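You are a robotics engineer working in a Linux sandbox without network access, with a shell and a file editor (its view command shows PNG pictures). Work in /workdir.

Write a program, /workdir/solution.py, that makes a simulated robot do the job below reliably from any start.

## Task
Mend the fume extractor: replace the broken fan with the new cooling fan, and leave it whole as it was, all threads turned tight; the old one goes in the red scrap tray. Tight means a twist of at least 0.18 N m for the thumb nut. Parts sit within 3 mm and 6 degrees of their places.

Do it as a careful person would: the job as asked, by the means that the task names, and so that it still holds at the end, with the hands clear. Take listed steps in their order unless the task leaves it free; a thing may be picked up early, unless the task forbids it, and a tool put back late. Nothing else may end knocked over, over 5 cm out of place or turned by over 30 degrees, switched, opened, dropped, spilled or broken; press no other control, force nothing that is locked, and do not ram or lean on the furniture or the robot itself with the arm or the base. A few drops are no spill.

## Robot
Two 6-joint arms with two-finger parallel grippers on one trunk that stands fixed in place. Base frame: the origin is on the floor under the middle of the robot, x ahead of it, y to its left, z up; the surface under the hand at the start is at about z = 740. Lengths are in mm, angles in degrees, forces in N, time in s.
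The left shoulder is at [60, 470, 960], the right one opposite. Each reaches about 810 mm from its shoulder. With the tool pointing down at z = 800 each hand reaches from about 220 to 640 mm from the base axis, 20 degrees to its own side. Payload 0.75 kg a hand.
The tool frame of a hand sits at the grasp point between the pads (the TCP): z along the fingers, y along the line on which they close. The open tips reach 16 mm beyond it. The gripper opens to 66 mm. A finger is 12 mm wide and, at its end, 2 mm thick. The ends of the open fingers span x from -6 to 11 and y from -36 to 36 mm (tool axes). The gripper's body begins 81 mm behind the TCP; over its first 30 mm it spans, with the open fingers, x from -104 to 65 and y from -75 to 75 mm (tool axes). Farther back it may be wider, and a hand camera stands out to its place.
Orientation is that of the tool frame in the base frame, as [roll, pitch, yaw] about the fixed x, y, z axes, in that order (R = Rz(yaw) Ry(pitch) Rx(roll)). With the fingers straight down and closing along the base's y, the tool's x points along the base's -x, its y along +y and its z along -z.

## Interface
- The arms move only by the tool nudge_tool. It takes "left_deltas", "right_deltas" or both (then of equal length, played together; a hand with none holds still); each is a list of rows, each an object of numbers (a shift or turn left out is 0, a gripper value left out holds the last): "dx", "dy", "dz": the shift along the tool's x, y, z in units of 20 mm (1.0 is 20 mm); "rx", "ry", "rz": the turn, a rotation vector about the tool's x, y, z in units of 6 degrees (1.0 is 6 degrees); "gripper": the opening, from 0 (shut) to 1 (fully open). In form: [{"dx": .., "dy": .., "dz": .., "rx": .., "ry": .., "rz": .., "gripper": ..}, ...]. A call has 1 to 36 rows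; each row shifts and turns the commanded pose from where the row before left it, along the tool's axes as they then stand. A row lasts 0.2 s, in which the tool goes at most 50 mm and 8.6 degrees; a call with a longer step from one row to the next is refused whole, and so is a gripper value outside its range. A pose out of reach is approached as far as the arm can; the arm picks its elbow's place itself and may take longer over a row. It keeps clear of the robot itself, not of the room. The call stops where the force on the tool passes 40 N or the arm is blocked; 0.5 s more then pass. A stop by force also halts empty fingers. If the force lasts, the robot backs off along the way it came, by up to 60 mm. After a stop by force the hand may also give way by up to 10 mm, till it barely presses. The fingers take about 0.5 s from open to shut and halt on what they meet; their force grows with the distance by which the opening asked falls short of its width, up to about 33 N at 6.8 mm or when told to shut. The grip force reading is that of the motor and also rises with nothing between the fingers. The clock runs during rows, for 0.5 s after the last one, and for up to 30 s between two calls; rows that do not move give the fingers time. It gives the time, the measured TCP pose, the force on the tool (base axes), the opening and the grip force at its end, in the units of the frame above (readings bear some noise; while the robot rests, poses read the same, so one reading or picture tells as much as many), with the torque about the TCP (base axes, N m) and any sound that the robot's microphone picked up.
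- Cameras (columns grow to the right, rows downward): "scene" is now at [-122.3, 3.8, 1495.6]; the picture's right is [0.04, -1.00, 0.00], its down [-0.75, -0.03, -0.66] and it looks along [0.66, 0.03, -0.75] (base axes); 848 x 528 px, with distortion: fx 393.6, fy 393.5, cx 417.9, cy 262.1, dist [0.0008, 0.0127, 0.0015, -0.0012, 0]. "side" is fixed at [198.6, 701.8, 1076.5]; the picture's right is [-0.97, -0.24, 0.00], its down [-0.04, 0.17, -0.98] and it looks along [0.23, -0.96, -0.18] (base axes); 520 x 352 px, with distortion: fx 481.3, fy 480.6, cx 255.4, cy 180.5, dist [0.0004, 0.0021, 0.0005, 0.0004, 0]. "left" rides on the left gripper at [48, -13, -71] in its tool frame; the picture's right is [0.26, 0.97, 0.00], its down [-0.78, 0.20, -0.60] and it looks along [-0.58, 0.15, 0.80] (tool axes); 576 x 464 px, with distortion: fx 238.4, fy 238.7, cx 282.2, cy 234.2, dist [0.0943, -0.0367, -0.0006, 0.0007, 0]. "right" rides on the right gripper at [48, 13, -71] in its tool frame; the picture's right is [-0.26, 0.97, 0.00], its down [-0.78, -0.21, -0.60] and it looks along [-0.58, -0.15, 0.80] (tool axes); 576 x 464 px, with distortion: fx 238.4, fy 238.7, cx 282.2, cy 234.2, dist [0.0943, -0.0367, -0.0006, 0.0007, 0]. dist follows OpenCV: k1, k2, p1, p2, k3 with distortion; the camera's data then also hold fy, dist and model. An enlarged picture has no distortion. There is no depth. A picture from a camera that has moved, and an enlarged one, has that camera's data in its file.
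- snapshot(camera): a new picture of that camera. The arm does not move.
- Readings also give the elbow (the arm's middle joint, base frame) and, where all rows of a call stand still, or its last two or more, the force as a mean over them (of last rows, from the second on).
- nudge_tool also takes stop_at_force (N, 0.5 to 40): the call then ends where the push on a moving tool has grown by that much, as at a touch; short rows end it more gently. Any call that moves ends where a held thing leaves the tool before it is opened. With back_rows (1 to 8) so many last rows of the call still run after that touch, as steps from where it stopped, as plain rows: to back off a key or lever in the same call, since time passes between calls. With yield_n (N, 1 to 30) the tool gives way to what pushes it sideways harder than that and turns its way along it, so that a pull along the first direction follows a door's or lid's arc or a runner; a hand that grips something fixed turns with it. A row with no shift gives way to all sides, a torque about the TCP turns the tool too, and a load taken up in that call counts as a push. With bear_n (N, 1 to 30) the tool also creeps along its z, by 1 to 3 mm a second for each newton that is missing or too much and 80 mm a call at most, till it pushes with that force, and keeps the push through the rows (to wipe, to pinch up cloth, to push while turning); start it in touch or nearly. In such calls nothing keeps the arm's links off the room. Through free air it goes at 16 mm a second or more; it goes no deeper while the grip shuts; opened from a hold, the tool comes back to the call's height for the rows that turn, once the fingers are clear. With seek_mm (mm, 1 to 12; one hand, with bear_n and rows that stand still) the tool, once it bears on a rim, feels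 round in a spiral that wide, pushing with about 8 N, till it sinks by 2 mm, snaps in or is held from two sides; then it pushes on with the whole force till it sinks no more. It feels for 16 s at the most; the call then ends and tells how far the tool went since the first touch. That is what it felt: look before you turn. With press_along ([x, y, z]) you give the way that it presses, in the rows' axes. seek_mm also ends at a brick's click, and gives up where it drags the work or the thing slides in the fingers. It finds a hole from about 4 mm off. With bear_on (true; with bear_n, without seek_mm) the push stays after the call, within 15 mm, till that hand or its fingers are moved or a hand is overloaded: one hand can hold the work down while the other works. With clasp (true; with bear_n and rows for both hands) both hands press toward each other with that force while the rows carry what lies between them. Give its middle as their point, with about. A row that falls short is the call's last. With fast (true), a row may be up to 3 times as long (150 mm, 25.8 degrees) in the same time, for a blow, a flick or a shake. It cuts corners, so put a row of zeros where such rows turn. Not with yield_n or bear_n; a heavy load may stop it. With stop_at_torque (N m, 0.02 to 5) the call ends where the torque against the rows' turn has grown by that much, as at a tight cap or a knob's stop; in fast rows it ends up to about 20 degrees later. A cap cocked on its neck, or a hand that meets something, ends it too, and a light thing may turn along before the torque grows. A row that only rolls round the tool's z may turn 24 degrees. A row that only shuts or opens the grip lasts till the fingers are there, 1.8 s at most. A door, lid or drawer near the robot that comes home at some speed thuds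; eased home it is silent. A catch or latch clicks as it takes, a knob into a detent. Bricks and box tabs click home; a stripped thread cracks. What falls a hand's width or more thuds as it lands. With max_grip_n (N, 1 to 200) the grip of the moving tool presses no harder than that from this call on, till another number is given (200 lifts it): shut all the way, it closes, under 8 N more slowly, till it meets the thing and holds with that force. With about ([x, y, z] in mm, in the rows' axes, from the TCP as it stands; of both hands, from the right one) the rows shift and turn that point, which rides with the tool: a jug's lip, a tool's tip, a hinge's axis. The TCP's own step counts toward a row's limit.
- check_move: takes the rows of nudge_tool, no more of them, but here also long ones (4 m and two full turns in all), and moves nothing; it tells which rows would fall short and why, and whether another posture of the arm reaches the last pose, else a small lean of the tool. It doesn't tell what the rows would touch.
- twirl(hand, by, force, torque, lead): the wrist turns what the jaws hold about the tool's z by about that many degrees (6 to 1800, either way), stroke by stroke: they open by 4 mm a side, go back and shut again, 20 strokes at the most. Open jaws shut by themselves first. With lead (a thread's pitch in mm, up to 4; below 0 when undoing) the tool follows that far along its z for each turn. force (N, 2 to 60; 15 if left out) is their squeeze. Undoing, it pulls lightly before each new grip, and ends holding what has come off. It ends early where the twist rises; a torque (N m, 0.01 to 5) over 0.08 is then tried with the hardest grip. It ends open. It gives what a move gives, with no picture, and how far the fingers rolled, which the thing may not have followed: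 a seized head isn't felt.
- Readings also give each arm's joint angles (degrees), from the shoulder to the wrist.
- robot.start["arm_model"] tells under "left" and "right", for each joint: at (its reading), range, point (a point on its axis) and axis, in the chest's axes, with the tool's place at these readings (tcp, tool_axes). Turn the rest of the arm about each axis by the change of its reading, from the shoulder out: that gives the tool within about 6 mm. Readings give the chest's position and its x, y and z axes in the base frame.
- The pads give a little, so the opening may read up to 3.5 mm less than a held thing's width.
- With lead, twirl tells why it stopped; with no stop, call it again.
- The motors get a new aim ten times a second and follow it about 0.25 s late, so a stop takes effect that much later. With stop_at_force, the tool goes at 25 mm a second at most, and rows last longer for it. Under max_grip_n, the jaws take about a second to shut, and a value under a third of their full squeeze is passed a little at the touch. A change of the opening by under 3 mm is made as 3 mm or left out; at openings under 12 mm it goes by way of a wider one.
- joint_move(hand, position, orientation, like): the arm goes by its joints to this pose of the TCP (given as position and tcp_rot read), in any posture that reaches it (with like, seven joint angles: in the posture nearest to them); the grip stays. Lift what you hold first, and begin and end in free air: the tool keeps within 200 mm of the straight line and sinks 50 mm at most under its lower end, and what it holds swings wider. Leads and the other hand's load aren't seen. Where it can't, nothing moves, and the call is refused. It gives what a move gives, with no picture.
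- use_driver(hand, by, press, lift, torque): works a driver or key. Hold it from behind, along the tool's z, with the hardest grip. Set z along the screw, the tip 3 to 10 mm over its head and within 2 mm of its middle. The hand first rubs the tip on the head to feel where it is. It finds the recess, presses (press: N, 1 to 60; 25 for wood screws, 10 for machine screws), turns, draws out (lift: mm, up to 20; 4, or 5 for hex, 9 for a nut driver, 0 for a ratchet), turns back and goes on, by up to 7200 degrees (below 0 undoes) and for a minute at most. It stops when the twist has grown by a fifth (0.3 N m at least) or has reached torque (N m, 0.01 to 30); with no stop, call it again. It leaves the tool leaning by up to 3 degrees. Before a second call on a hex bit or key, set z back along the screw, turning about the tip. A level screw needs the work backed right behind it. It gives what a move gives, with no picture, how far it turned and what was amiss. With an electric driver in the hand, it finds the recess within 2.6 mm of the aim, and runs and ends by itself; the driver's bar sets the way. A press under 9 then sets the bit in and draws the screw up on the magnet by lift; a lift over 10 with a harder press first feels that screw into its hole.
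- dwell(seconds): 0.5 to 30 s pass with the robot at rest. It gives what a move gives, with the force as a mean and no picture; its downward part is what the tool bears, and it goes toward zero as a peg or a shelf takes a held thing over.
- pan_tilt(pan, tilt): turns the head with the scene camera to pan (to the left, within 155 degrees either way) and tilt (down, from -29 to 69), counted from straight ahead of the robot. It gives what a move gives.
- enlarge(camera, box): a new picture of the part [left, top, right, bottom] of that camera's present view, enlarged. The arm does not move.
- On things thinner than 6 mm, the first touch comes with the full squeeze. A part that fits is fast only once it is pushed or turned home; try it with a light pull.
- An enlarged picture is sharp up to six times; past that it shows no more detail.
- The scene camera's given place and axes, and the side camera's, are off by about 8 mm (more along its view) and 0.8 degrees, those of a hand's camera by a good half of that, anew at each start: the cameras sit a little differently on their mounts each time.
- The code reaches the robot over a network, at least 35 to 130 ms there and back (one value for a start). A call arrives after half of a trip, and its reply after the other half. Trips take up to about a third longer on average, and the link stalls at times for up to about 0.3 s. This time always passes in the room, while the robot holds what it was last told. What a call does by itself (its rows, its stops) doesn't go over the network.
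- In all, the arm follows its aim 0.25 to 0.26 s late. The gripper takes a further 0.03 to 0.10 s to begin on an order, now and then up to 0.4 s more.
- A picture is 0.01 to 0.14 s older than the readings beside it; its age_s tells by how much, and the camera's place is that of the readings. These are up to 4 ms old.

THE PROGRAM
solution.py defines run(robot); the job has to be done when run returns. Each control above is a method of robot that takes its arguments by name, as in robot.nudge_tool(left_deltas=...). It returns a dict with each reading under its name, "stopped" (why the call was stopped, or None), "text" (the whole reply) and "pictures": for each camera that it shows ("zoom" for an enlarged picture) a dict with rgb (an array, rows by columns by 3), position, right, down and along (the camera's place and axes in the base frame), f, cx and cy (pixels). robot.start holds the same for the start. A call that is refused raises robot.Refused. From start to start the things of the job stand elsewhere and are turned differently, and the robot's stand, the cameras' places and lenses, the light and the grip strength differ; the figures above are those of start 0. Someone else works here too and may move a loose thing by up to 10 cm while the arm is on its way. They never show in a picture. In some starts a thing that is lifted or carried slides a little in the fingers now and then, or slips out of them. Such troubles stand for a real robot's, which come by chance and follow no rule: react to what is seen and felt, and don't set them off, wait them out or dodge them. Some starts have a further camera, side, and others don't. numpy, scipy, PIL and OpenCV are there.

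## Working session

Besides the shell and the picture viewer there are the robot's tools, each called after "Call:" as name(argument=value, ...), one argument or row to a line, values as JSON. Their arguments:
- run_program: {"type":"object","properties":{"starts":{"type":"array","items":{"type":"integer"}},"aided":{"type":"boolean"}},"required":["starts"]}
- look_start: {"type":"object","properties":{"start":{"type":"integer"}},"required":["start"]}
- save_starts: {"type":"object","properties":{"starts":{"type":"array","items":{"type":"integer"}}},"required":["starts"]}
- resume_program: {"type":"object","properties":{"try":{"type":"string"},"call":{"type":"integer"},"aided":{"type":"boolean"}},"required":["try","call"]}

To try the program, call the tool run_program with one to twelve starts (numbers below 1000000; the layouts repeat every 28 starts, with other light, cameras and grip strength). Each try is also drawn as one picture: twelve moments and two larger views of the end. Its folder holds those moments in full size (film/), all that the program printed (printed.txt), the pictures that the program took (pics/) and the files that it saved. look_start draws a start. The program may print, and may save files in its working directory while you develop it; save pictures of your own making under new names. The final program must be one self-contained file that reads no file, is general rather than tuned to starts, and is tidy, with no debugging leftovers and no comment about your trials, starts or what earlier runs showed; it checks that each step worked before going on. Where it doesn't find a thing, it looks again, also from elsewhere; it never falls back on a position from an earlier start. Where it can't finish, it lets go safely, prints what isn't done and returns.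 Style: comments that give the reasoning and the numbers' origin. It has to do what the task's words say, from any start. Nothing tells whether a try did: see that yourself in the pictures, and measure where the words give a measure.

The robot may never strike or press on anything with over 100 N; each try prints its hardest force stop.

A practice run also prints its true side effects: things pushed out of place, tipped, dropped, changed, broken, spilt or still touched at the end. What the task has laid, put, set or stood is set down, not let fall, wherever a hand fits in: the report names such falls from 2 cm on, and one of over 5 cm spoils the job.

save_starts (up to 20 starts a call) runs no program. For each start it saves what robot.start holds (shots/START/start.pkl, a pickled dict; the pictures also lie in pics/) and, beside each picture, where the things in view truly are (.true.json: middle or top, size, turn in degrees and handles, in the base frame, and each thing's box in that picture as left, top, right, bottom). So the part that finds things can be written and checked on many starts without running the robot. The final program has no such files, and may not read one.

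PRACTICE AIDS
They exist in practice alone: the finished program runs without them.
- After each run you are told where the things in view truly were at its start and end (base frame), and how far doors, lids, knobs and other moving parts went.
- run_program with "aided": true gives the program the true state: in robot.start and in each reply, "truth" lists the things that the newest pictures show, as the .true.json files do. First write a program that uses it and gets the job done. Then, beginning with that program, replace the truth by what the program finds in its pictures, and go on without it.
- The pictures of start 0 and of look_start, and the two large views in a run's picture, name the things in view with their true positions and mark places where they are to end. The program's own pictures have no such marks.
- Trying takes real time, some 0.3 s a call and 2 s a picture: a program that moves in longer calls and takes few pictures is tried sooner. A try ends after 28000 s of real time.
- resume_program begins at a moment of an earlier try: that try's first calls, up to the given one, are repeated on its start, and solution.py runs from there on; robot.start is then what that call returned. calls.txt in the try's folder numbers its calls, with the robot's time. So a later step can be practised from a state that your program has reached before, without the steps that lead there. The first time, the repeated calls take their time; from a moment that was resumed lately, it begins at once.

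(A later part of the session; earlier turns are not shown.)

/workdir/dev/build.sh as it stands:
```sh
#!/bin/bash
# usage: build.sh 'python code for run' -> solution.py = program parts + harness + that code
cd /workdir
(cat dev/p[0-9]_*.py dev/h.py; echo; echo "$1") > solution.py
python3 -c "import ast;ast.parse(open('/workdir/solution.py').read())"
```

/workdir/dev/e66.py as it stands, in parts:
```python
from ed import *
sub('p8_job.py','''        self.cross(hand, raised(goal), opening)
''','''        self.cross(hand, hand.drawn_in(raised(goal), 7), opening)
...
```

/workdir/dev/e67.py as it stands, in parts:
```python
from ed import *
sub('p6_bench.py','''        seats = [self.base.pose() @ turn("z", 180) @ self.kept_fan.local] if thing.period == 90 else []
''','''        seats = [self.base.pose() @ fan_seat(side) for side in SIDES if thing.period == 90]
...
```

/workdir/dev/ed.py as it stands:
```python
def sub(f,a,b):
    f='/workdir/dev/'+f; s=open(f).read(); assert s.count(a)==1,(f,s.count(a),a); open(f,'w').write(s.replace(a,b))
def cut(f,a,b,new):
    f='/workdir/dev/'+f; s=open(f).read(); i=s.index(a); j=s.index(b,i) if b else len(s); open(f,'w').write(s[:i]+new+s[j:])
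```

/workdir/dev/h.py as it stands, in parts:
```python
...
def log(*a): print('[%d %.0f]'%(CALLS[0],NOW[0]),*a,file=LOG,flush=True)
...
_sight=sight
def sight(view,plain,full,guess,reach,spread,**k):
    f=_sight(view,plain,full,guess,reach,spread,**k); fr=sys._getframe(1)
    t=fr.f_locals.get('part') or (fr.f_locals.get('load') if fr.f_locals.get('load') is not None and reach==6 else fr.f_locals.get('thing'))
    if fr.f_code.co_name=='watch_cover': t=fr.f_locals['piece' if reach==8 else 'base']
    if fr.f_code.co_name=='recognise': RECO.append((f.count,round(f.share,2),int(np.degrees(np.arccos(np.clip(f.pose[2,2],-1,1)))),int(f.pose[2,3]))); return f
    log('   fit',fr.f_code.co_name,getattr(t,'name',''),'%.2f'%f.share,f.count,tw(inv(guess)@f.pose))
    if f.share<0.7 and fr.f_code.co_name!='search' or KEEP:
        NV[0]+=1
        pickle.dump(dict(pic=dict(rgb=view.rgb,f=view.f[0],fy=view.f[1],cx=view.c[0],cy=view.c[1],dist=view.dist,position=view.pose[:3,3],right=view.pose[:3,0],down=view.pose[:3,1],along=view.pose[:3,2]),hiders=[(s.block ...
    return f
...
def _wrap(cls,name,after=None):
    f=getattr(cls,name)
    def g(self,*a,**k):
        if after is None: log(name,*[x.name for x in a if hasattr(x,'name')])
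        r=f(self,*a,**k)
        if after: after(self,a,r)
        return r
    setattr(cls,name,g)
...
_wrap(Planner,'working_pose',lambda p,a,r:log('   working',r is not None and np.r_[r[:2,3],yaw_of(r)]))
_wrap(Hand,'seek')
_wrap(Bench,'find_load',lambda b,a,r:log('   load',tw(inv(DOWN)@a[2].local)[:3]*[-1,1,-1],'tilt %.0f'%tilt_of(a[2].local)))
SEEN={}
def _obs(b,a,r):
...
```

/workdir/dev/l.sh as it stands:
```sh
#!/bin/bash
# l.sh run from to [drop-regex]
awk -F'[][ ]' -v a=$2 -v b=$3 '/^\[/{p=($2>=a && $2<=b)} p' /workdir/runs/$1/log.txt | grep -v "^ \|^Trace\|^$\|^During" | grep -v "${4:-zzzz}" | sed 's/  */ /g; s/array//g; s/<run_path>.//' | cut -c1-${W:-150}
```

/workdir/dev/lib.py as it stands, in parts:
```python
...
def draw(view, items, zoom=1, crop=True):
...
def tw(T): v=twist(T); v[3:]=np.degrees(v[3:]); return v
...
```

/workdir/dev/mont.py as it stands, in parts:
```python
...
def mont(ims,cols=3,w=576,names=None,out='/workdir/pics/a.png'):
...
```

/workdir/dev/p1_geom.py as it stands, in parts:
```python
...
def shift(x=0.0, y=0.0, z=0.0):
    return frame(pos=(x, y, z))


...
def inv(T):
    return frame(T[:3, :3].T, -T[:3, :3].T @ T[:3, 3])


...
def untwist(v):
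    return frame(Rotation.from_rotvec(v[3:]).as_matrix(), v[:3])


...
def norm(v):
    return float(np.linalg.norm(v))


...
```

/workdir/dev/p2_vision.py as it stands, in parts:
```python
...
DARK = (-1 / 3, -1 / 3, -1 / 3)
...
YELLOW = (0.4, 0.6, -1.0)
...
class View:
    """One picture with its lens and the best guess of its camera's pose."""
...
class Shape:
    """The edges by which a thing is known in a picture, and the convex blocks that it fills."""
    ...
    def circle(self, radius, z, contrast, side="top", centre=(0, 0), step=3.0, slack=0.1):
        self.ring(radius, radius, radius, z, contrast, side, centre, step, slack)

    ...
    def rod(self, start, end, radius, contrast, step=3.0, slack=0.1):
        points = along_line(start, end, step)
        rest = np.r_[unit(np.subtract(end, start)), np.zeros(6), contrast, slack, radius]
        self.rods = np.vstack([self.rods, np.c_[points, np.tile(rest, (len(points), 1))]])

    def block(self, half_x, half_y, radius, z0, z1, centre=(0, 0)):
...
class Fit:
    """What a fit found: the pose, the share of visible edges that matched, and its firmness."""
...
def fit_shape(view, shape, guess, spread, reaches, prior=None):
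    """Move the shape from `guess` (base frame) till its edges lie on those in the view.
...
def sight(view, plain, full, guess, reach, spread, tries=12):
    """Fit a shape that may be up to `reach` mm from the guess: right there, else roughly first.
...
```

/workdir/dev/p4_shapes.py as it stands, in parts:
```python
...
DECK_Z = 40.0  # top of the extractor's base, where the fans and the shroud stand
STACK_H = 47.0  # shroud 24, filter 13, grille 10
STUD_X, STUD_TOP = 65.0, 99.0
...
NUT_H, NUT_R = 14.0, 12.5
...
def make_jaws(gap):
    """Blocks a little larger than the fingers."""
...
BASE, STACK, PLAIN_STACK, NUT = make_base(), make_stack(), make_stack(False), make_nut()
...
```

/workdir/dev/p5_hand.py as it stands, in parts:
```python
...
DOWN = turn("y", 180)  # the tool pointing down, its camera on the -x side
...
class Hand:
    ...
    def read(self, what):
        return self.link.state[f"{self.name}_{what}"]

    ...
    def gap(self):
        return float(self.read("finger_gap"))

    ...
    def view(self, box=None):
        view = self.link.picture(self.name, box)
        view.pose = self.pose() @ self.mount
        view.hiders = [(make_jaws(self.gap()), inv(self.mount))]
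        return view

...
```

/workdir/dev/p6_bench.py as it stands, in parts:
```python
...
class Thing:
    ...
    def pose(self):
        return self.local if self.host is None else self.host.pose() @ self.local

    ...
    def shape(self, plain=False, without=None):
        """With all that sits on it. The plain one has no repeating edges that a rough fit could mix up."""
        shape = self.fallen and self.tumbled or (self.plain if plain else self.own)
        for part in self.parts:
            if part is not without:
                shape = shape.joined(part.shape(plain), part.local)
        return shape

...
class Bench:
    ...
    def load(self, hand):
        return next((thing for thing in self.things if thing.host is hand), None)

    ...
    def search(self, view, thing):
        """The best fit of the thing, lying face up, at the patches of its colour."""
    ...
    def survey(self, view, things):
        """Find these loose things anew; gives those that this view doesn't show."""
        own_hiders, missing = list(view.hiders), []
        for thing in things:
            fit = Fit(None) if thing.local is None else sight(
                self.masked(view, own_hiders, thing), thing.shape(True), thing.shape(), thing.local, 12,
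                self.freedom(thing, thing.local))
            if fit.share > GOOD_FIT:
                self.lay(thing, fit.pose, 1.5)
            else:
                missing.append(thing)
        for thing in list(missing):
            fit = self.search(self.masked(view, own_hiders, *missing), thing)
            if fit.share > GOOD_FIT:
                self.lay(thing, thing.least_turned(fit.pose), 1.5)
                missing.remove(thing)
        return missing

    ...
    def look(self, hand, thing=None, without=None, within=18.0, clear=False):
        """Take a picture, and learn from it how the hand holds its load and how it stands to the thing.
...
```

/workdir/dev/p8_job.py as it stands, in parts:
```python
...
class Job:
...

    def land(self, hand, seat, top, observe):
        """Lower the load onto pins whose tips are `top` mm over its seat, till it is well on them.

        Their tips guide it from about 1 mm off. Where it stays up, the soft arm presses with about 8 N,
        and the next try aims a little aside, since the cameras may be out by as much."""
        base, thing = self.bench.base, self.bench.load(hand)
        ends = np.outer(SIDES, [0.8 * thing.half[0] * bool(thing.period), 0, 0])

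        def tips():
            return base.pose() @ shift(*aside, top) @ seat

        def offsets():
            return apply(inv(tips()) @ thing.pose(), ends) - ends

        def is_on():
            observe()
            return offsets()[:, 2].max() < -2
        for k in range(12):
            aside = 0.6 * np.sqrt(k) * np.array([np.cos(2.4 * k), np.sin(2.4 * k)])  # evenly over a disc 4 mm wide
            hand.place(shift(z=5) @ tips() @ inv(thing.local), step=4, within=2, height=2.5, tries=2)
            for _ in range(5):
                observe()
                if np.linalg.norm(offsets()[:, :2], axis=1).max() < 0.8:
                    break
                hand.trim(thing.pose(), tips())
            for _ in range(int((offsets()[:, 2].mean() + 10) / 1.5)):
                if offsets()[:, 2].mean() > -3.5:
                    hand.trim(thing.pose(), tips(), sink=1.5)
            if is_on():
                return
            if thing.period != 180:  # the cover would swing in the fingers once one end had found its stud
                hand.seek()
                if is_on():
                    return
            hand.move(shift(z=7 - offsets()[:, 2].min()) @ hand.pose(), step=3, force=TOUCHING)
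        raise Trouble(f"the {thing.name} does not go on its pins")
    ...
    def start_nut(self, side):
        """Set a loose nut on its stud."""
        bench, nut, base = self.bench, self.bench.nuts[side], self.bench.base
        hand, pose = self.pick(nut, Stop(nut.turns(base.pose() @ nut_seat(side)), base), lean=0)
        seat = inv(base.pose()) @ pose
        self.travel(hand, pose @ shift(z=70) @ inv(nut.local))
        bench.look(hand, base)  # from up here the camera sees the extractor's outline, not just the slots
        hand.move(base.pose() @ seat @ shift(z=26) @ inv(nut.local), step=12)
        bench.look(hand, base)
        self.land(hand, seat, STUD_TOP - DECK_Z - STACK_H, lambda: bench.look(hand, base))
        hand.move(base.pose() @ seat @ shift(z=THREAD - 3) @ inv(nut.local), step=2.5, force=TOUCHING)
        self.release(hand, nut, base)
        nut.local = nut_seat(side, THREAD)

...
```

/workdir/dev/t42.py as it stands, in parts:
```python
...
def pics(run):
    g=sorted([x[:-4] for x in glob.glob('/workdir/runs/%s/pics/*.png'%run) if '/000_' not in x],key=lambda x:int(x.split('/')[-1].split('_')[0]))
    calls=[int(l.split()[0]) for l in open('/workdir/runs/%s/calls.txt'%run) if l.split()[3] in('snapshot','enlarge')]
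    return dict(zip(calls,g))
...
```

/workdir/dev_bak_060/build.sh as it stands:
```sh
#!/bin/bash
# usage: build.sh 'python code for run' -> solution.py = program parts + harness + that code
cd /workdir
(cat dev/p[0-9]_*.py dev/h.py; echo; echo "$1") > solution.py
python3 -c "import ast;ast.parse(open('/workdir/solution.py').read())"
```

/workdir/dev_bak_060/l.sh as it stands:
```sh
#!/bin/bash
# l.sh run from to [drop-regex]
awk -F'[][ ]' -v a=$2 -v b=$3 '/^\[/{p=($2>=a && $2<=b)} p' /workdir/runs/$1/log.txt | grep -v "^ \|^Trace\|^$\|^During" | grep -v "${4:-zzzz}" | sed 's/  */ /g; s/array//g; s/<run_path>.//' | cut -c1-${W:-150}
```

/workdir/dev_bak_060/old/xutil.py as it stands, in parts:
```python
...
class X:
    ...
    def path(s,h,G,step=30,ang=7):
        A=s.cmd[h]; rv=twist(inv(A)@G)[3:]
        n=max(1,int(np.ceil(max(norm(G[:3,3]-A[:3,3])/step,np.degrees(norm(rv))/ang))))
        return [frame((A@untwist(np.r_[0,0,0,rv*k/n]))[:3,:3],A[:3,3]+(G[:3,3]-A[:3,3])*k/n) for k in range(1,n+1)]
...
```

```bash
cd /workdir/dev; cat > jumps.py <<'EOF'
import glob,re,sys,collections
import numpy as np
for pat in sys.argv[1:]:
    J=collections.defaultdict(list)
    for f in glob.glob('/workdir/runs/%s/log.txt'%pat):
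        L=open(f).read()
        if 'SABOTAGE' in L: continue
        first=True
        for l in L.split('\n'):
            if '] grasp' in l: first=True
            m=re.search(r'fit find_load (.*?) (\d\.\d\d) (\d+) \[(.*)\]',l)
            if m:
                v=np.array(m[4].split(),float)
                J[m[1],first].append((np.linalg.norm(v[:3]),float(m[2]),int(m[3]))); first=False
    print(pat)
    for k in sorted(J):
        a=np.array(J[k])
        if len(a)>10: print('  ',k,len(a),'jump pct',np.percentile(a[:,0],[50,90,97,99]).round(1),'>1.3: %.1f%%'%(100*np.mean(a[:,0]>1.3)),'share',np.percentile(a[:,1],[3,10,50]).round(2),'n',np.median(a[:,2]))
EOF
python3 jumps.py '04[4-9]*' '05*' '06[1-8]*'
```

```text
04[4-9]*
   ('broken fan', False) 13 jump pct [0.1 0.1 0.2 0.2] >1.3: 0.0% share [0.67 0.67 0.72] n 130.0
   ('broken fan', True) 13 jump pct [0.6 1.3 1.5 1.5] >1.3: 15.4% share [0.73 0.8  0.86] n 154.0
   ('cover', False) 12 jump pct [0.  0.  3.1 4.1] >1.3: 8.3% share [0.96 0.99 0.99] n 333.0
   ('cover', True) 25 jump pct [0.8 1.4 1.6 1.6] >1.3: 16.0% share [0.97 0.98 0.99] n 332.0
   ('new fan', False) 71 jump pct [0.  0.1 0.2 0.2] >1.3: 0.0% share [0.69 0.75 0.79] n 154.0
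   ('new fan', True) 13 jump pct [0.5 1.5 1.6 1.6] >1.3: 15.4% share [0.67 0.68 0.72] n 144.0
   ('thumb nut', False) 155 jump pct [0.4 1.4 1.8 2.1] >1.3: 12.9% share [0.75 0.77 0.86] n 48.0
   ('thumb nut', True) 36 jump pct [1.3 2.3 3.  3.7] >1.3: 47.2% share [0.79 0.82 0.94] n 52.0
05*
   ('broken fan', False) 12 jump pct [0.1 2.4 5.7 6.7] >1.3: 16.7% share [0.67 0.68 0.72] n 124.5
   ('broken fan', True) 12 jump pct [0.7 1.5 1.6 1.7] >1.3: 16.7% share [0.82 0.83 0.88] n 153.5
   ('cover', False) 63 jump pct [ 2.8  9.7 12.4 12.8] >1.3: 77.8% share [0.06 0.08 0.12] n 35.0
   ('cover', True) 27 jump pct [0.6 1.4 2.6 3.6] >1.3: 11.1% share [0.72 0.96 0.98] n 323.0
   ('new fan', False) 73 jump pct [0.  0.1 2.2 5. ] >1.3: 4.1% share [0.73 0.77 0.81] n 154.0
   ('new fan', True) 12 jump pct [0.6 3.3 5.1 5.6] >1.3: 16.7% share [0.73 0.74 0.77] n 149.0
   ('thumb nut', False) 170 jump pct [0.4 1.9 3.5 5.3] >1.3: 16.5% share [0.65 0.77 0.85] n 46.5
   ('thumb nut', True) 37 jump pct [1.4 3.1 4.  4.2] >1.3: 54.1% share [0.83 0.86 0.92] n 49.0
06[1-8]*
   ('broken fan', False) 87 jump pct [ 0.1  6.3  7.9 10.4] >1.3: 26.4% share [0.32 0.41 0.71] n 123.0
   ('broken fan', True) 65 jump pct [0.5 1.5 3.  4.6] >1.3: 12.3% share [0.78 0.83 0.9 ] n 154.0
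   ('cover', False) 60 jump pct [0.  0.1 1.4 7.2] >1.3: 3.3% share [0.92 0.95 0.99] n 332.0
   ('cover', True) 120 jump pct [0.6 1.3 2.  3.3] >1.3: 10.8% share [0.94 0.96 0.99] n 332.0
   ('new fan', False) 399 jump pct [0.  0.2 3.  5.9] >1.3: 4.0% share [0.64 0.74 0.79] n 151.0
   ('new fan', True) 64 jump pct [0.7 1.6 1.9 2.9] >1.3: 21.9% share [0.71 0.72 0.76] n 147.0
   ('thumb nut', False) 875 jump pct [0.4 1.3 2.3 3.2] >1.3: 10.6% share [0.72 0.79 0.87] n 49.0
   ('thumb nut', True) 197 jump pct [1.1 2.3 2.9 3.3] >1.3: 42.6% share [0.8  0.83 0.93] n 52.0
```

```bash
cd /workdir/dev; cat lib.py; cat sv.py; grep fingers ../runs/068_start297/log.txt; ls ../runs/068_start297/pics | grep png | sed -n 88,112p | tr '\n' ' '; sed -n 250,262p ../runs/068_start297/calls.txt; cat ../runs/068_start297/pics/$(ls ../runs/068_start297/pics | grep json | sed -n 100p)
```

```text
import glob,pickle,sys,json
from scipy.spatial import ConvexHull
for f in sorted(glob.glob('/workdir/dev/p[0-9]_*.py')): exec(compile(open(f).read(),f,'exec'))
np.set_printoptions(precision=2, suppress=True, linewidth=200)
sys.path.insert(0,'/workdir/dev')
from mont import mont
def ld(f): return pickle.load(open(glob.glob(f)[0],'rb'))
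def draw(view, items, zoom=1, crop=True):
    im=cv2.resize(view.rgb[:,:,::-1],None,fx=zoom,fy=zoom,interpolation=cv2.INTER_CUBIC).copy()
    allp=[]
    for shape,pose in items:
        pts,pix,nrm,con,sl=visible_edges(view,shape,inv(view.pose)@pose)
        if len(pts)==0: continue
        off,st=edge_candidates(view,pix,nrm,con,3)
        ok=np.any((st>0)&(np.abs(off)<3*np.hypot(.35,sl*view.f[0]/np.median(pts[:,2]))[:,None]),1)
        for p,o in zip(pix,ok):
            q=((p+.5)*zoom-.5)
            cv2.circle(im,tuple(np.round(q*16).astype(int)),20,(0,255,0) if o else (255,0,255),-1,cv2.LINE_AA,4)
        allp.append(pix*zoom)
    if crop and allp:
        p=np.vstack(allp); a=np.maximum(p.min(0)-30,0).astype(int); b=(p.max(0)+30).astype(int)
        im=im[a[1]:b[1],a[0]:b[0]]
    return im
def rectify(view, pose, z, hx, hy, s=6):
    x,y=np.meshgrid(np.arange(-hx*s,hx*s+1)/s,-np.arange(-hy*s,hy*s+1)/s)
    P=apply(pose,np.stack([x,y,np.full(x.shape,z)],-1))
    im=cv2.remap(view.rgb,view.project(P).astype(np.float32),None,cv2.INTER_CUBIC)[:,:,::-1].copy()
    for k in range(-(hx//10)*10,hx+1,10):
        cv2.line(im,((k+hx)*s,0),((k+hx)*s,8),(0,255,255),1); cv2.putText(im,str(k),((k+hx)*s-8,20),0,.35,(0,255,255),1)
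    for k in range(-(hy//10)*10,hy+1,10):
        cv2.line(im,(0,(hy-k)*s),(8,(hy-k)*s),(0,255,255),1); cv2.putText(im,str(k),(10,(hy-k)*s+4),0,.35,(0,255,255),1)
    return im
def tcp(r,h): return shift(*r[h+'_position'])@turn('xyz',r[h+'_tcp_rot'])
def tw(T): v=twist(T); v[3:]=np.degrees(v[3:]); return v
def lv(f):
    d=ld(f); v=View(d['pic'])
    for blocks,p in d.get('hiders',[]):
        s=Shape(); s.blocks=blocks; v.hiders.append((s,p))
    return v,d
def last(): return sorted(glob.glob('/workdir/runs/*'))[-1]
import sys; sys.path.insert(0,'/workdir/dev')
from lib import *
def shp(d): s=Shape(); s.__dict__.update(d); return s
if __name__=='__main__':
    ims=[];names=[]
    for f in sys.argv[2:]:
        v,d=lv(f); ims.append(draw(v,[(shp(d['full']),d['pose'])],zoom=2,crop=sys.argv[1]=='c')); names.append(f.split('/')[-1])
    mont(ims,min(3,len(ims)),min(1000,1900//min(3,len(ims))),names)
[12 15]    fingers None [ 48.8 -14.9 -76.8 -31.3 -23.9  72.2]
[17 23]    fingers None [ 48.4  11.5 -75.8 -25.6 -33.  101.2]
297_left.png 306_left.png 311_left.png 313_left.png 316_zoom.png 319_left.png 321_left.png 325_left.png 326_left.png 327_zoom.png 328_zoom.png 329_zoom.png 331_left.png 332_left.png 333_zoom.png 337_zoom.png 339_left.png 341_left.png 345_left.png 360_left.png 361_left.png 362_zoom.png 365_zoom.png 368_left.png 371_left.png 250 452.1 s nudge_tool
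251 452.1 s snapshot
252 455.5 s nudge_tool
253 455.5 s snapshot
254 457.6 s nudge_tool
255 457.7 s snapshot
256 459.4 s nudge_tool
257 459.4 s snapshot
258 460.7 s nudge_tool
259 460.8 s snapshot
260 461.8 s nudge_tool
261 461.9 s snapshot
262 462.9 s nudge_tool
{"position": [400.6, 158.3, 1031.3], "right": [0.9275, -0.3696, -0.0562], "down": [-0.2718, -0.7697, 0.5776], "along": [-0.2567, -0.5204, -0.8144], "f": 238.4, "cx": 282.2, "cy": 234.2, "fy": 238.7, "dist": [0.0943, -0.0367, -0.0006, 0.0007, 0], "model": "radial", "age_s": 0.035}
```

```bash
cd /workdir/dev; cat > held.py <<'EOF'
from lib import *
import re,os
from PIL import Image
def pics(run):
    d='/workdir/runs/'+run
    calls=[int(l.split()[0]) for l in open(d+'/calls.txt') if l.split()[-1] in('snapshot','enlarge')]
    fs=sorted((f for f in glob.glob(d+'/pics/*.png') if not os.path.basename(f).startswith('000')),key=lambda f:int(os.path.basename(f).split('_')[0]))
    assert len(fs)==len(calls),(len(fs),len(calls))
    return dict(zip(calls,fs))
def mounts(run):
    m={}
    for l in open('/workdir/runs/%s/log.txt'%run):
        if ' fingers ' in l and 'None' in l:
            v=np.array(l[l.rindex('[')+1:l.rindex(']')].split(),float); v[3:]=np.radians(v[3:]); m['left' if v[1]<0 else 'right']=untwist(v)
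    return m
def hview(run,call,gap=23.5):
    f=pics(run)[call]; d=json.load(open(f[:-3]+'json')); d['rgb']=np.array(Image.open(f).convert('RGB')); v=View(d)
    v.pose=mounts(run)[f.split('_')[-1][:-4]]; v.hiders=[(make_jaws(gap),inv(v.pose))]
    return v
if __name__=='__main__':
    ims=[];names=[]
    for run,call in (('068_start297',259),('068_start297',261),('062_start249',436),('062_start249',438)):
        v=hview(run,call)
        for k in (-3,-2,-1,0,1,2,3):
            g=shift(2.5-0.62*k,0,19+0.8*k)@DOWN
            f=fit_shape(v,NUT,g,[3,3,3,4,4,0],(3,2,1.5,.8,.6))
            print(run,call,k,f.pose[:3,3],tw(inv(DOWN)@f.pose)[3:5],'%.2f'%f.share,f.count,np.sqrt(np.diag(np.linalg.inv(f.information+np.diag([1/9,1/9,1/9,200,200,1e8]))))[:3])
            if k in(-2,2): ims.append(draw(v,[(NUT,f.pose)],zoom=6)); names.append('%s %d %d'%(run,call,k))
    mont(ims,4,450,names)
EOF
python3 held.py
```

```text
068_start297 259 -3 [ 3.06 -0.3  17.26] [-0.77  2.03] 0.85 47 [0.69 0.37 0.7 ]
068_start297 259 -2 [ 2.97 -0.27 17.37] [-0.75  1.88] 0.85 47 [0.7  0.38 0.71]
068_start297 259 -1 [ 2.86 -0.23 17.5 ] [-0.67  1.7 ] 0.85 47 [0.7  0.38 0.71]
068_start297 259 0 [ 2.55 -0.07 17.87] [-0.46  1.26] 0.85 47 [0.68 0.38 0.7 ]
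068_start297 259 1 [ 2.42 -0.02 18.01] [-0.37  1.07] 0.85 47 [0.68 0.38 0.7 ]
068_start297 259 2 [ 0.82 -0.1  19.54] [-1.56 -1.88] 0.84 46 [0.69 0.42 0.76]
068_start297 259 3 [ 0.69 -0.08 19.68] [-1.58 -2.09] 0.85 47 [0.66 0.42 0.73]
068_start297 261 -3 [ 3.06 -0.25 17.28] [-0.61  2.07] 0.85 47 [0.7  0.38 0.72]
068_start297 261 -2 [ 2.93 -0.19 17.43] [-0.5   1.87] 0.85 47 [0.7  0.38 0.72]
068_start297 261 -1 [ 2.56  0.08 17.92] [0.06 1.39] 0.85 47 [0.68 0.39 0.71]
068_start297 261 0 [ 2.44  0.13 18.06] [0.17 1.2 ] 0.85 47 [0.68 0.39 0.71]
068_start297 261 1 [ 2.3   0.2  18.22] [0.33 0.97] 0.85 47 [0.68 0.39 0.71]
068_start297 261 2 [ 0.83  0.05 19.58] [-1.04 -1.78] 0.82 45 [0.7  0.43 0.77]
068_start297 261 3 [ 0.65  0.09 19.77] [-0.99 -2.09] 0.84 46 [0.7  0.43 0.78]
062_start249 436 -3 [ 4.17  0.16 17.95] [0.06 2.42] 0.84 46 [0.65 0.31 0.66]
062_start249 436 -2 [ 3.87  0.12 18.3 ] [0.14 1.98] 0.85 47 [0.62 0.31 0.62]
062_start249 436 -1 [ 3.76  0.1  18.41] [0.1  1.78] 0.85 47 [0.61 0.32 0.62]
062_start249 436 0 [ 2.53  0.08 19.66] [ 0.47 -0.34] 0.83 44 [0.6  0.34 0.64]
062_start249 436 1 [ 2.42  0.06 19.79] [ 0.49 -0.52] 0.81 43 [0.63 0.34 0.68]
062_start249 436 2 [ 2.61  0.1  19.57] [ 0.61 -0.25] 0.81 43 [0.63 0.35 0.67]
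062_start249 436 3 [ 2.23  0.   20.01] [ 0.41 -0.83] 0.81 43 [0.64 0.34 0.69]
062_start249 438 -3 [ 3.96  0.11 18.2 ] [0.11 2.13] 0.87 48 [0.62 0.3  0.62]
062_start249 438 -2 [ 3.71  0.01 18.5 ] [-0.23  1.8 ] 0.84 46 [0.62 0.31 0.62]
062_start249 438 -1 [ 3.72  0.05 18.47] [-0.04  1.72] 0.85 47 [0.61 0.3  0.62]
062_start249 438 0 [ 2.45 -0.02 19.8 ] [ 0.14 -0.37] 0.81 43 [0.6  0.32 0.63]
062_start249 438 1 [ 2.37 -0.05 19.89] [ 0.09 -0.5 ] 0.81 43 [0.6  0.32 0.63]
062_start249 438 2 [ 2.25 -0.06 20.02] [ 0.17 -0.69] 0.79 42 [0.63 0.33 0.67]
062_start249 438 3 [ 2.39 -0.01 19.87] [ 0.34 -0.53] 0.79 42 [0.65 0.33 0.7 ]
```

View /workdir/pics/a.png

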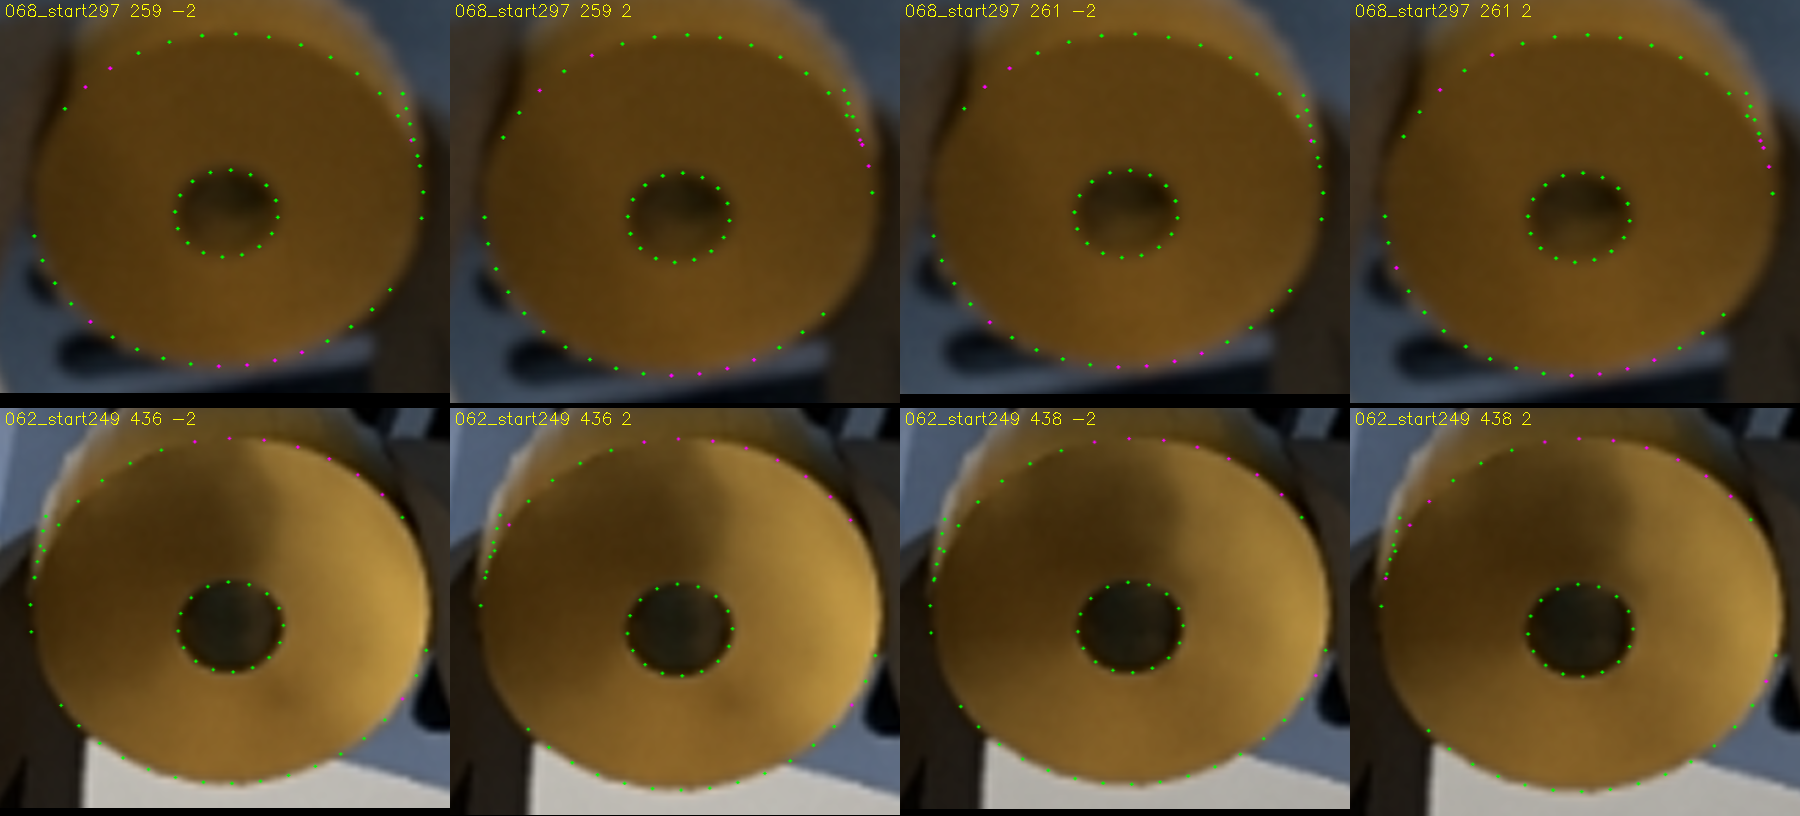

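```bash
cd /workdir/dev; cat > held2.py <<'EOF'
from held import *
import random
if not os.path.exists('heldset.pk'):
    S=[]
    for d in sorted(glob.glob('/workdir/runs/06[478]*'))[::1]:
        run=os.path.basename(d); grp=[]; L=open(d+'/log.txt').read().split('\n')
        for i,l in enumerate(L):
            if '] grasp' in l or 'STEP' in l:
                if len(grp)>=5: S.append(grp[:6])
                grp=[]
            m=re.match(r'\[(\d+) .*load \[(.*)\] tilt (\d+)',l)
            if m and 'thumb nut' in L[i-1] and int(m[3])<6: grp.append((run,int(m[1]),np.array(m[2].split(),float)))
    random.seed(1); S=random.sample(S,40)
    pickle.dump([[(hview(r,c),p) for r,c,p in g] for g in S],open('heldset.pk','wb'))
S=pickle.load(open('heldset.pk','rb'))
def nut2(foot=True,step=2,R=NUT_R,slack=.25):
    s=Shape(); s.circle(R,NUT_H,YELLOW,step=step); s.circle(3.3,NUT_H,DARK,step=1.3); s.rod((0,0,4),(0,0,NUT_H),R,YELLOW,2,0.25)
    if foot: s.circle(R,4,YELLOW,'foot',step=2,slack=slack)
    s.block(R-.2,R-.2,R-.2,4,NUT_H); return s
def ev(name,shape,gap,spread):
    multi=[];sd=[];mean=[];sh=[];tl=[]
    for g in S:
        zs=[];xs=[]
        for v,p in g:
            v.hiders=[(make_jaws(gap),inv(v.pose))]; r=[]
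            for k in (-2,2):
                f=fit_shape(v,shape,shift(p[0]-0.62*k,p[1],p[2]+0.8*k)@DOWN,spread,(3,2,1.5,.8,.6)); r.append(f.pose[:3,3]); sh.append(f.share); tl.append(tw(inv(DOWN)@f.pose)[4])
            multi.append(norm(r[0]-r[1])); zs.append((r[0]+r[1])/2)
        zs=np.array(zs); sd+=list(np.linalg.norm(zs-np.median(zs,0),axis=1)); mean.append(np.median(zs,0))
    print('%-22s'%name,'multi',np.percentile(multi,[50,90,98]),'scatter',np.percentile(sd,[50,90,98]),'mean',np.mean(mean,0),'sd',np.std(mean,0),'share',np.percentile(sh,[3,50]),'tilt %.1f %.1f'%(np.mean(tl),np.std(tl)))
if __name__=='__main__':
    ev('now',NUT,23.3,[3,3,3,4,4,0])
    ev('open',NUT,27.5,[3,3,3,4,4,0])
    ev('foot',nut2(),23.3,[3,3,3,4,4,0])
    ev('open foot',nut2(),27.5,[3,3,3,4,4,0])
    ev('open stiff',NUT,27.5,[3,3,3,.5,1.5,0])
EOF
time python3 held2.py
```

```text
now                    multi [0.7  2.78 3.9 ] scatter [0.29 1.2  1.95] mean [ 3.08 -0.14 18.74] sd [1.08 0.16 1.35] share [0.71 0.86] tilt 0.5 1.4
open                   multi [0.43 1.74 3.64] scatter [0.25 0.99 1.96] mean [ 2.93 -0.16 18.88] sd [1.09 0.16 1.37] share [0.72 0.88] tilt 0.3 1.1
foot                   multi [0.29 1.62 2.8 ] scatter [0.29 1.21 1.98] mean [ 2.93 -0.11 18.91] sd [1.01 0.14 1.41] share [0.77 0.87] tilt 0.2 1.3
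open foot              multi [0.22 0.92 1.71] scatter [0.27 1.08 1.95] mean [ 2.89 -0.15 18.96] sd [1.03 0.16 1.38] share [0.76 0.86] tilt 0.2 1.1
open stiff             multi [0.29 0.9  1.68] scatter [0.16 0.69 1.54] mean [ 2.83 -0.12 19.02] sd [1.   0.12 1.3 ] share [0.74 0.88] tilt 0.2 0.5
real	0m22.379s
user	0m19.695s
sys	0m2.499s
```

```bash
cd /workdir/dev; cat > held3.py <<'EOF'
from held2 import *
def seq(name,shape,gap,spread,tries):
    jumps=[];dev=[];two=[];sh=[]
    rng=np.random.default_rng(0)
    for g in S:
        ends=[]
        for k in (-1,1):
            p=np.median([p for v,p in g],0); pose=shift(p[0]-0.62*k,p[1],p[2]+0.8*k)@DOWN; P=[]
            for v,_ in g:
                v.hiders=[(make_jaws(gap),inv(v.pose))]
                f=sight(v,shape,shape,pose,6,spread,tries=tries); pose=f.pose; P.append(pose[:3,3]); sh.append(f.share)
            P=np.array(P); jumps+=list(np.linalg.norm(np.diff(P,axis=0),axis=1)); dev+=list(np.linalg.norm(P[2:]-np.median(P,0),axis=1)); ends.append(P[-2])
        two.append(norm(ends[0]-ends[1]))
    print('%-22s'%name,'jumps',np.percentile(jumps,[50,90,98]),'dev',np.percentile(dev,[50,90,98]),'two',np.percentile(two,[50,90,98]),'share',np.percentile(sh,[3,50]))
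seq('now',NUT,23.3,[3,3,3,4,4,0],12)
seq('open',NUT,27.5,[3,3,3,4,4,0],2)
seq('open stiff',NUT,27.5,[1,1,1,1.5,1.5,0],2)
seq('open stiffer',NUT,27.5,[.6,.6,.6,1,1,0],2)
seq('open foot stiff',nut2(),27.5,[1,1,1,1.5,1.5,0],2)
seq('shut stiff',NUT,23.3,[1,1,1,1.5,1.5,0],2)
EOF
time python3 held3.py
```

```text
now                    jumps [0.4  1.23 2.06] dev [0.26 0.88 1.53] two [0.04 0.4  3.57] share [0.75 0.87]
open                   jumps [0.29 0.85 1.81] dev [0.18 0.49 1.63] two [0.01 0.11 0.18] share [0.76 0.88]
open stiff             jumps [0.16 0.42 0.77] dev [0.12 0.31 0.62] two [0.22 0.66 1.48] share [0.74 0.88]
open stiffer           jumps [0.12 0.31 0.5 ] dev [0.1  0.26 0.42] two [0.57 1.2  1.4 ] share [0.74 0.88]
open foot stiff        jumps [0.21 0.58 0.92] dev [0.14 0.43 0.85] two [0.05 0.27 0.45] share [0.74 0.86]
shut stiff             jumps [0.18 0.43 0.66] dev [0.14 0.34 0.53] two [0.35 1.38 2.16] share [0.72 0.86]
real	1m38.243s
user	1m28.156s
sys	0m2.724s
```

```bash
cd /workdir/dev; sed -n 450,457p ../runs/062_start249/calls.txt; cat > ../solution.py <<'EOF'
def run(robot):
    def show(r): print([(t['name'],t['centre'],t['yaw'],t['tilt']) for t in r['truth'] if 'nut' in t['name'] or 'base' in t['name']], r.get('right_position'))
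    show(robot.enlarge(camera='right',box=[180,110,400,290]))
    show(robot.enlarge(camera='scene',box=[390,250,500,330]))
    robot.nudge_tool(right_deltas=[{'gripper':38/66}])
    show(robot.enlarge(camera='right',box=[180,110,400,290]))
EOF
```

```text
450 695.9 s nudge_tool
451 696.8 s nudge_tool
452 696.9 s snapshot
453 698.4 s nudge_tool
454 699.3 s nudge_tool
455 700.9 s nudge_tool
456 705.9 s nudge_tool
457 705.9 s snapshot
```

Call:
resume_program(
  try="062_start249",
  call=453,
  aided=true,
)

```text
start 249: the program ran to its end; ended at 699 s after 4 calls; force stops 0; side effects: none; picture: runs/069_start249/film.png
truly, at the start (base frame, mm): fume extractor base middle [434.0, 6.0, 797.0], turned -56.0 degrees; cooling fan middle [370.0, -172.0, 758.0], turned 40.0 degrees; fan shroud middle [434.0, 6.0, 800.0], turned -56.0 degrees; carbon filter middle [434.0, 6.0, 818.0], turned -56.0 degrees; intake grille middle [434.0, 6.0, 830.0], turned -56.0 degrees; thumb nut middle [398.0, 60.0, 842.0], turned -56.0 degrees; thumb nut middle [471.0, -48.0, 842.0], turned -56.0 degrees; red scrap tray top [509.0, -316.0, 752.0], turned -89.0 degrees; grey parts board middle [445.0, -72.0, 744.0], turned -89.0 degrees; red scrap tray middle [509.0, -316.0, 763.0], turned -89.0 degrees; fume extractor leaflet middle [716.0, -40.0, 873.0], turned -90.0 degrees
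truly, at the end (base frame, mm): fume extractor base middle [364.0, 11.0, 797.0], turned -56.0 degrees; fan shroud middle [364.0, 11.0, 800.0], turned -56.0 degrees; carbon filter middle [364.0, 11.0, 818.0], turned -56.0 degrees; intake grille middle [364.0, 11.0, 830.0], turned -56.0 degrees; thumb nut middle [328.0, 65.0, 842.0], turned -150.0 degrees; thumb nut middle [394.0, -31.0, 844.0], turned 135.0 degrees; broken fan middle [507.0, -316.0, 762.0], turned -164.0 degrees; red scrap tray top [508.0, -316.0, 752.0], turned -89.0 degrees; grey parts board middle [445.0, -72.0, 744.0], turned -89.0 degrees; fume extractor leaflet middle [716.0, -40.0, 873.0], turned -90.0 degrees; red scrap tray middle [508.0, -316.0, 763.0], turned -89.0 degrees; orange cloth middle [654.0, 427.0, 766.0], its own corners [[540.0, 469.0, 741.0], [680.0, 443.0, 741.0], [796.0, 349.0, 741.0], [598.0, 468.0, 800.0]], 19% lying open
[('fume extractor base', [364.0, 11.0, 797.0], -56.0, 0), ('thumb nut', [328.0, 65.0, 842.0], -150.0, 0), ('thumb nut', [395.0, -34.0, 849.0], 131.0, 5)] None
[('fume extractor base', [364.0, 11.0, 797.0], -56.0, 0), ('thumb nut', [328.0, 65.0, 842.0], -150.0, 0), ('thumb nut', [395.0, -34.0, 849.0], 131.0, 5)] None
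[('fume extractor base', [364.0, 11.0, 797.0], -56.0, 0), ('thumb nut', [328.0, 65.0, 842.0], -150.0, 0), ('thumb nut', [394.0, -31.0, 844.0], 135.0, 31)] None
```

```bash
cd /workdir/dev; grep -o "^\[[0-9]* .*base\[[^ ]*" ../runs/068_start297/log.txt | sed 's/ T .*base/ base/' | awk -F'[][ ]' '$2>200 && $2<300' | tail -4; grep " T " ../runs/068_start297/log.txt | grep -o "^\[[0-9]*\|base[^ ]*\|grille[^ ]*" | tr '\n' ' ' | tr '[' '\n' | tail -30 | tr '\n' '['; echo;  ./l.sh 068_start297 251 269 'find_load\|load \[' | grep "fit\|err"
```

```text
474 [476 [478 [480 [487 [492 [498 [503 base[349,-13,797]/-47/0 grille[349,-13,830]/-47/0 [507 base[348,-13,797]/-47/0 [512 base[349,-13,797]/-47/0 grille[350,-13,830]/-47/0 [517 base[348,-15,797]/-48/0 grille[349,-15,830]/-48/0 [545 base[347,-16,797]/-49/0 grille[348,-16,830]/-49/0 [574 base[345,-17,797]/-51/0 grille[346,-17,830]/-51/0 [592 base[344,-18,797]/-52/0 grille[345,-18,830]/-52/0 [609 base[416,-49,797]/-38/0 grille[417,-49,830]/-38/0 
[253 456] fit look extractor 0.88 230 [-1.6 0.6 0.7 0.5 -0.4 0.1]
[253 456] err left [ 0.4 -0.1 -0.4 -0.2 -3.1 2.1] [-4.9 -1.7 -2.3]
[255 458] fit look extractor 0.90 242 [ 0.2 1. -0.3 0.8 -0.1 -0.2]
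[255 458] err left [ 0.6 -0.1 -0.4 -0.7 -2.9 2.5] [-4.8 -2.1 -2.2]
[257 459] fit look extractor 0.91 248 [ 0.2 0.4 -0.2 0.4 -0. -0.2]
[257 459] err left [ 0.7 -0.2 -0.4 -0.9 -2.9 2.7] [-4.6 -2.4 -2.3]
[259 461] fit look extractor 0.92 253 [-0.3 0.3 -0.2 0.2 0. -0.1]
[259 461] err left [ 0.7 -0.2 -0.4 -1. -2.8 2.7] [-4.6 -2.4 -2.2]
[261 462] fit look extractor 0.91 259 [ 0.2 0.2 -0.1 0.1 0. 0. ]
[261 462] err left [ 0.7 -0.2 -0.5 -1. -2.8 2.7] [-4.5 -2.5 -2.3]
[269 469] fit look extractor 0.92 259 [-0.2 0. -0.1 0. 0. -0.1]
[269 469] err left [ 0.7 -0.2 -0.4 -1. -2.8 2.8] [-4.5 -2.5 -2.3]
```

```bash
cd /workdir/dev; grep " T " ../runs/068_start297/log.txt | grep "base\[" | sed 's/ T .*base/ base/' | awk -F'[][ ]' '$2>150 && $2<330' | cut -c1-100; grep " T " ../runs/068_start297/log.txt | awk -F'[][ ]' '$2>300 && $2<400' | grep "nut.*,84[0-9]\]" | cut -c1-100 | head
```

```text
[355 614]    T nut[307,25,848]/-107/0
[361 626]    T base[357,-16,797]/-40/0 nut[307,25,847]/-48/0
[364 634]    T nut[307,25,846]/13/0
[369 646]    T nut[307,26,845]/83/0
[374 657]    T base[355,-16,797]/-41/0 fan[375,-33,798]/139/0 shroud[356,-16,800]/-41/0 filter[356,-
[378 666]    T fan[374,-33,798]/139/0 shroud[355,-16,800]/-41/0 nut[306,26,844]/-158/0
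```

```bash
cd /workdir/dev; cat > e68.py <<'EOF'
from ed import *
sub('p6_bench.py','''        fit = Fit(None)
        for k, guess in enumerate([load.local] + slides + swings):
            if fit.share < 0.65:
                found = sight(view, load.shape(True), load.shape(), hand.pose() @ guess, 6, [3, 3, 3, 4, 4, 4 if load.period else 0])
''','''        fit, spread, tries = Fit(None), [3, 3, 3, 4, 4, 4 if load.period else 0], 12
        if not load.period and not load.fallen:
            # One picture tells a nut's distance only to 2 mm. So it adds to the earlier ones, and the rim at the pads counts too.
            view.hiders, spread, tries = [(make_jaws(hand.gap() + 4), inv(hand.mount))], [1, 1, 1, 1.5, 1.5, 0], 2
        for k, guess in enumerate([load.local] + slides + swings):
            if fit.share < 0.65:
                found = sight(view, load.shape(True), load.shape(), hand.pose() @ guess, 6, spread, tries)
''')
sub('p8_job.py','''    def land(self, hand, seat, top, observe):
        """Lower the load onto pins whose tips are `top` mm over its seat, till it is well on them.
''','''    def land(self, hand, seat, top, observe, depth=3.5):
        """Lower the load onto pins whose tips are `top` mm over its seat, till it is about `depth` mm on them.
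''')
sub('p8_job.py','''            return offsets()[:, 2].max() < -2
''','''            return offsets()[:, 2].max() < 1.5 - depth
''')
sub('p8_job.py','''                if offsets()[:, 2].mean() > -3.5:
''','''                if offsets()[:, 2].mean() > -depth:
''')
sub('p8_job.py','''        self.land(hand, seat, STUD_TOP - DECK_Z - STACK_H, lambda: bench.look(hand, base))
''','''        self.land(hand, seat, STUD_TOP - DECK_Z - STACK_H, lambda: bench.look(hand, base), depth=4.7)  # of 6.2 to the thread
''')
sub('h.py','''def sight(view,plain,full,guess,reach,spread,**k):
    f=_sight(view,plain,full,guess,reach,spread,**k);''','''def sight(view,plain,full,guess,reach,spread,*a,**k):
    f=_sight(view,plain,full,guess,reach,spread,*a,**k);''')
sub('h.py','''_wrap(Hand,'seek')
''','''_wrap(Hand,'seek')
_wrap(Job,'land',lambda j,a,r:log('   LANDED',j.bench.load(a[0]).name,(inv(j.bench.base.pose()@a[1])@j.bench.load(a[0]).pose())[:3,3]-[0,0,a[2]]))
''')
EOF
python3 e68.py; ./build.sh 'def run(robot): run_steps(robot)'; rm -rf ../runs/0[0-4]*/pics ../runs/05*/pics; df -h /workdir | tail -1
```

```text
/dev/vda        252G   30G   52G  37% /
```

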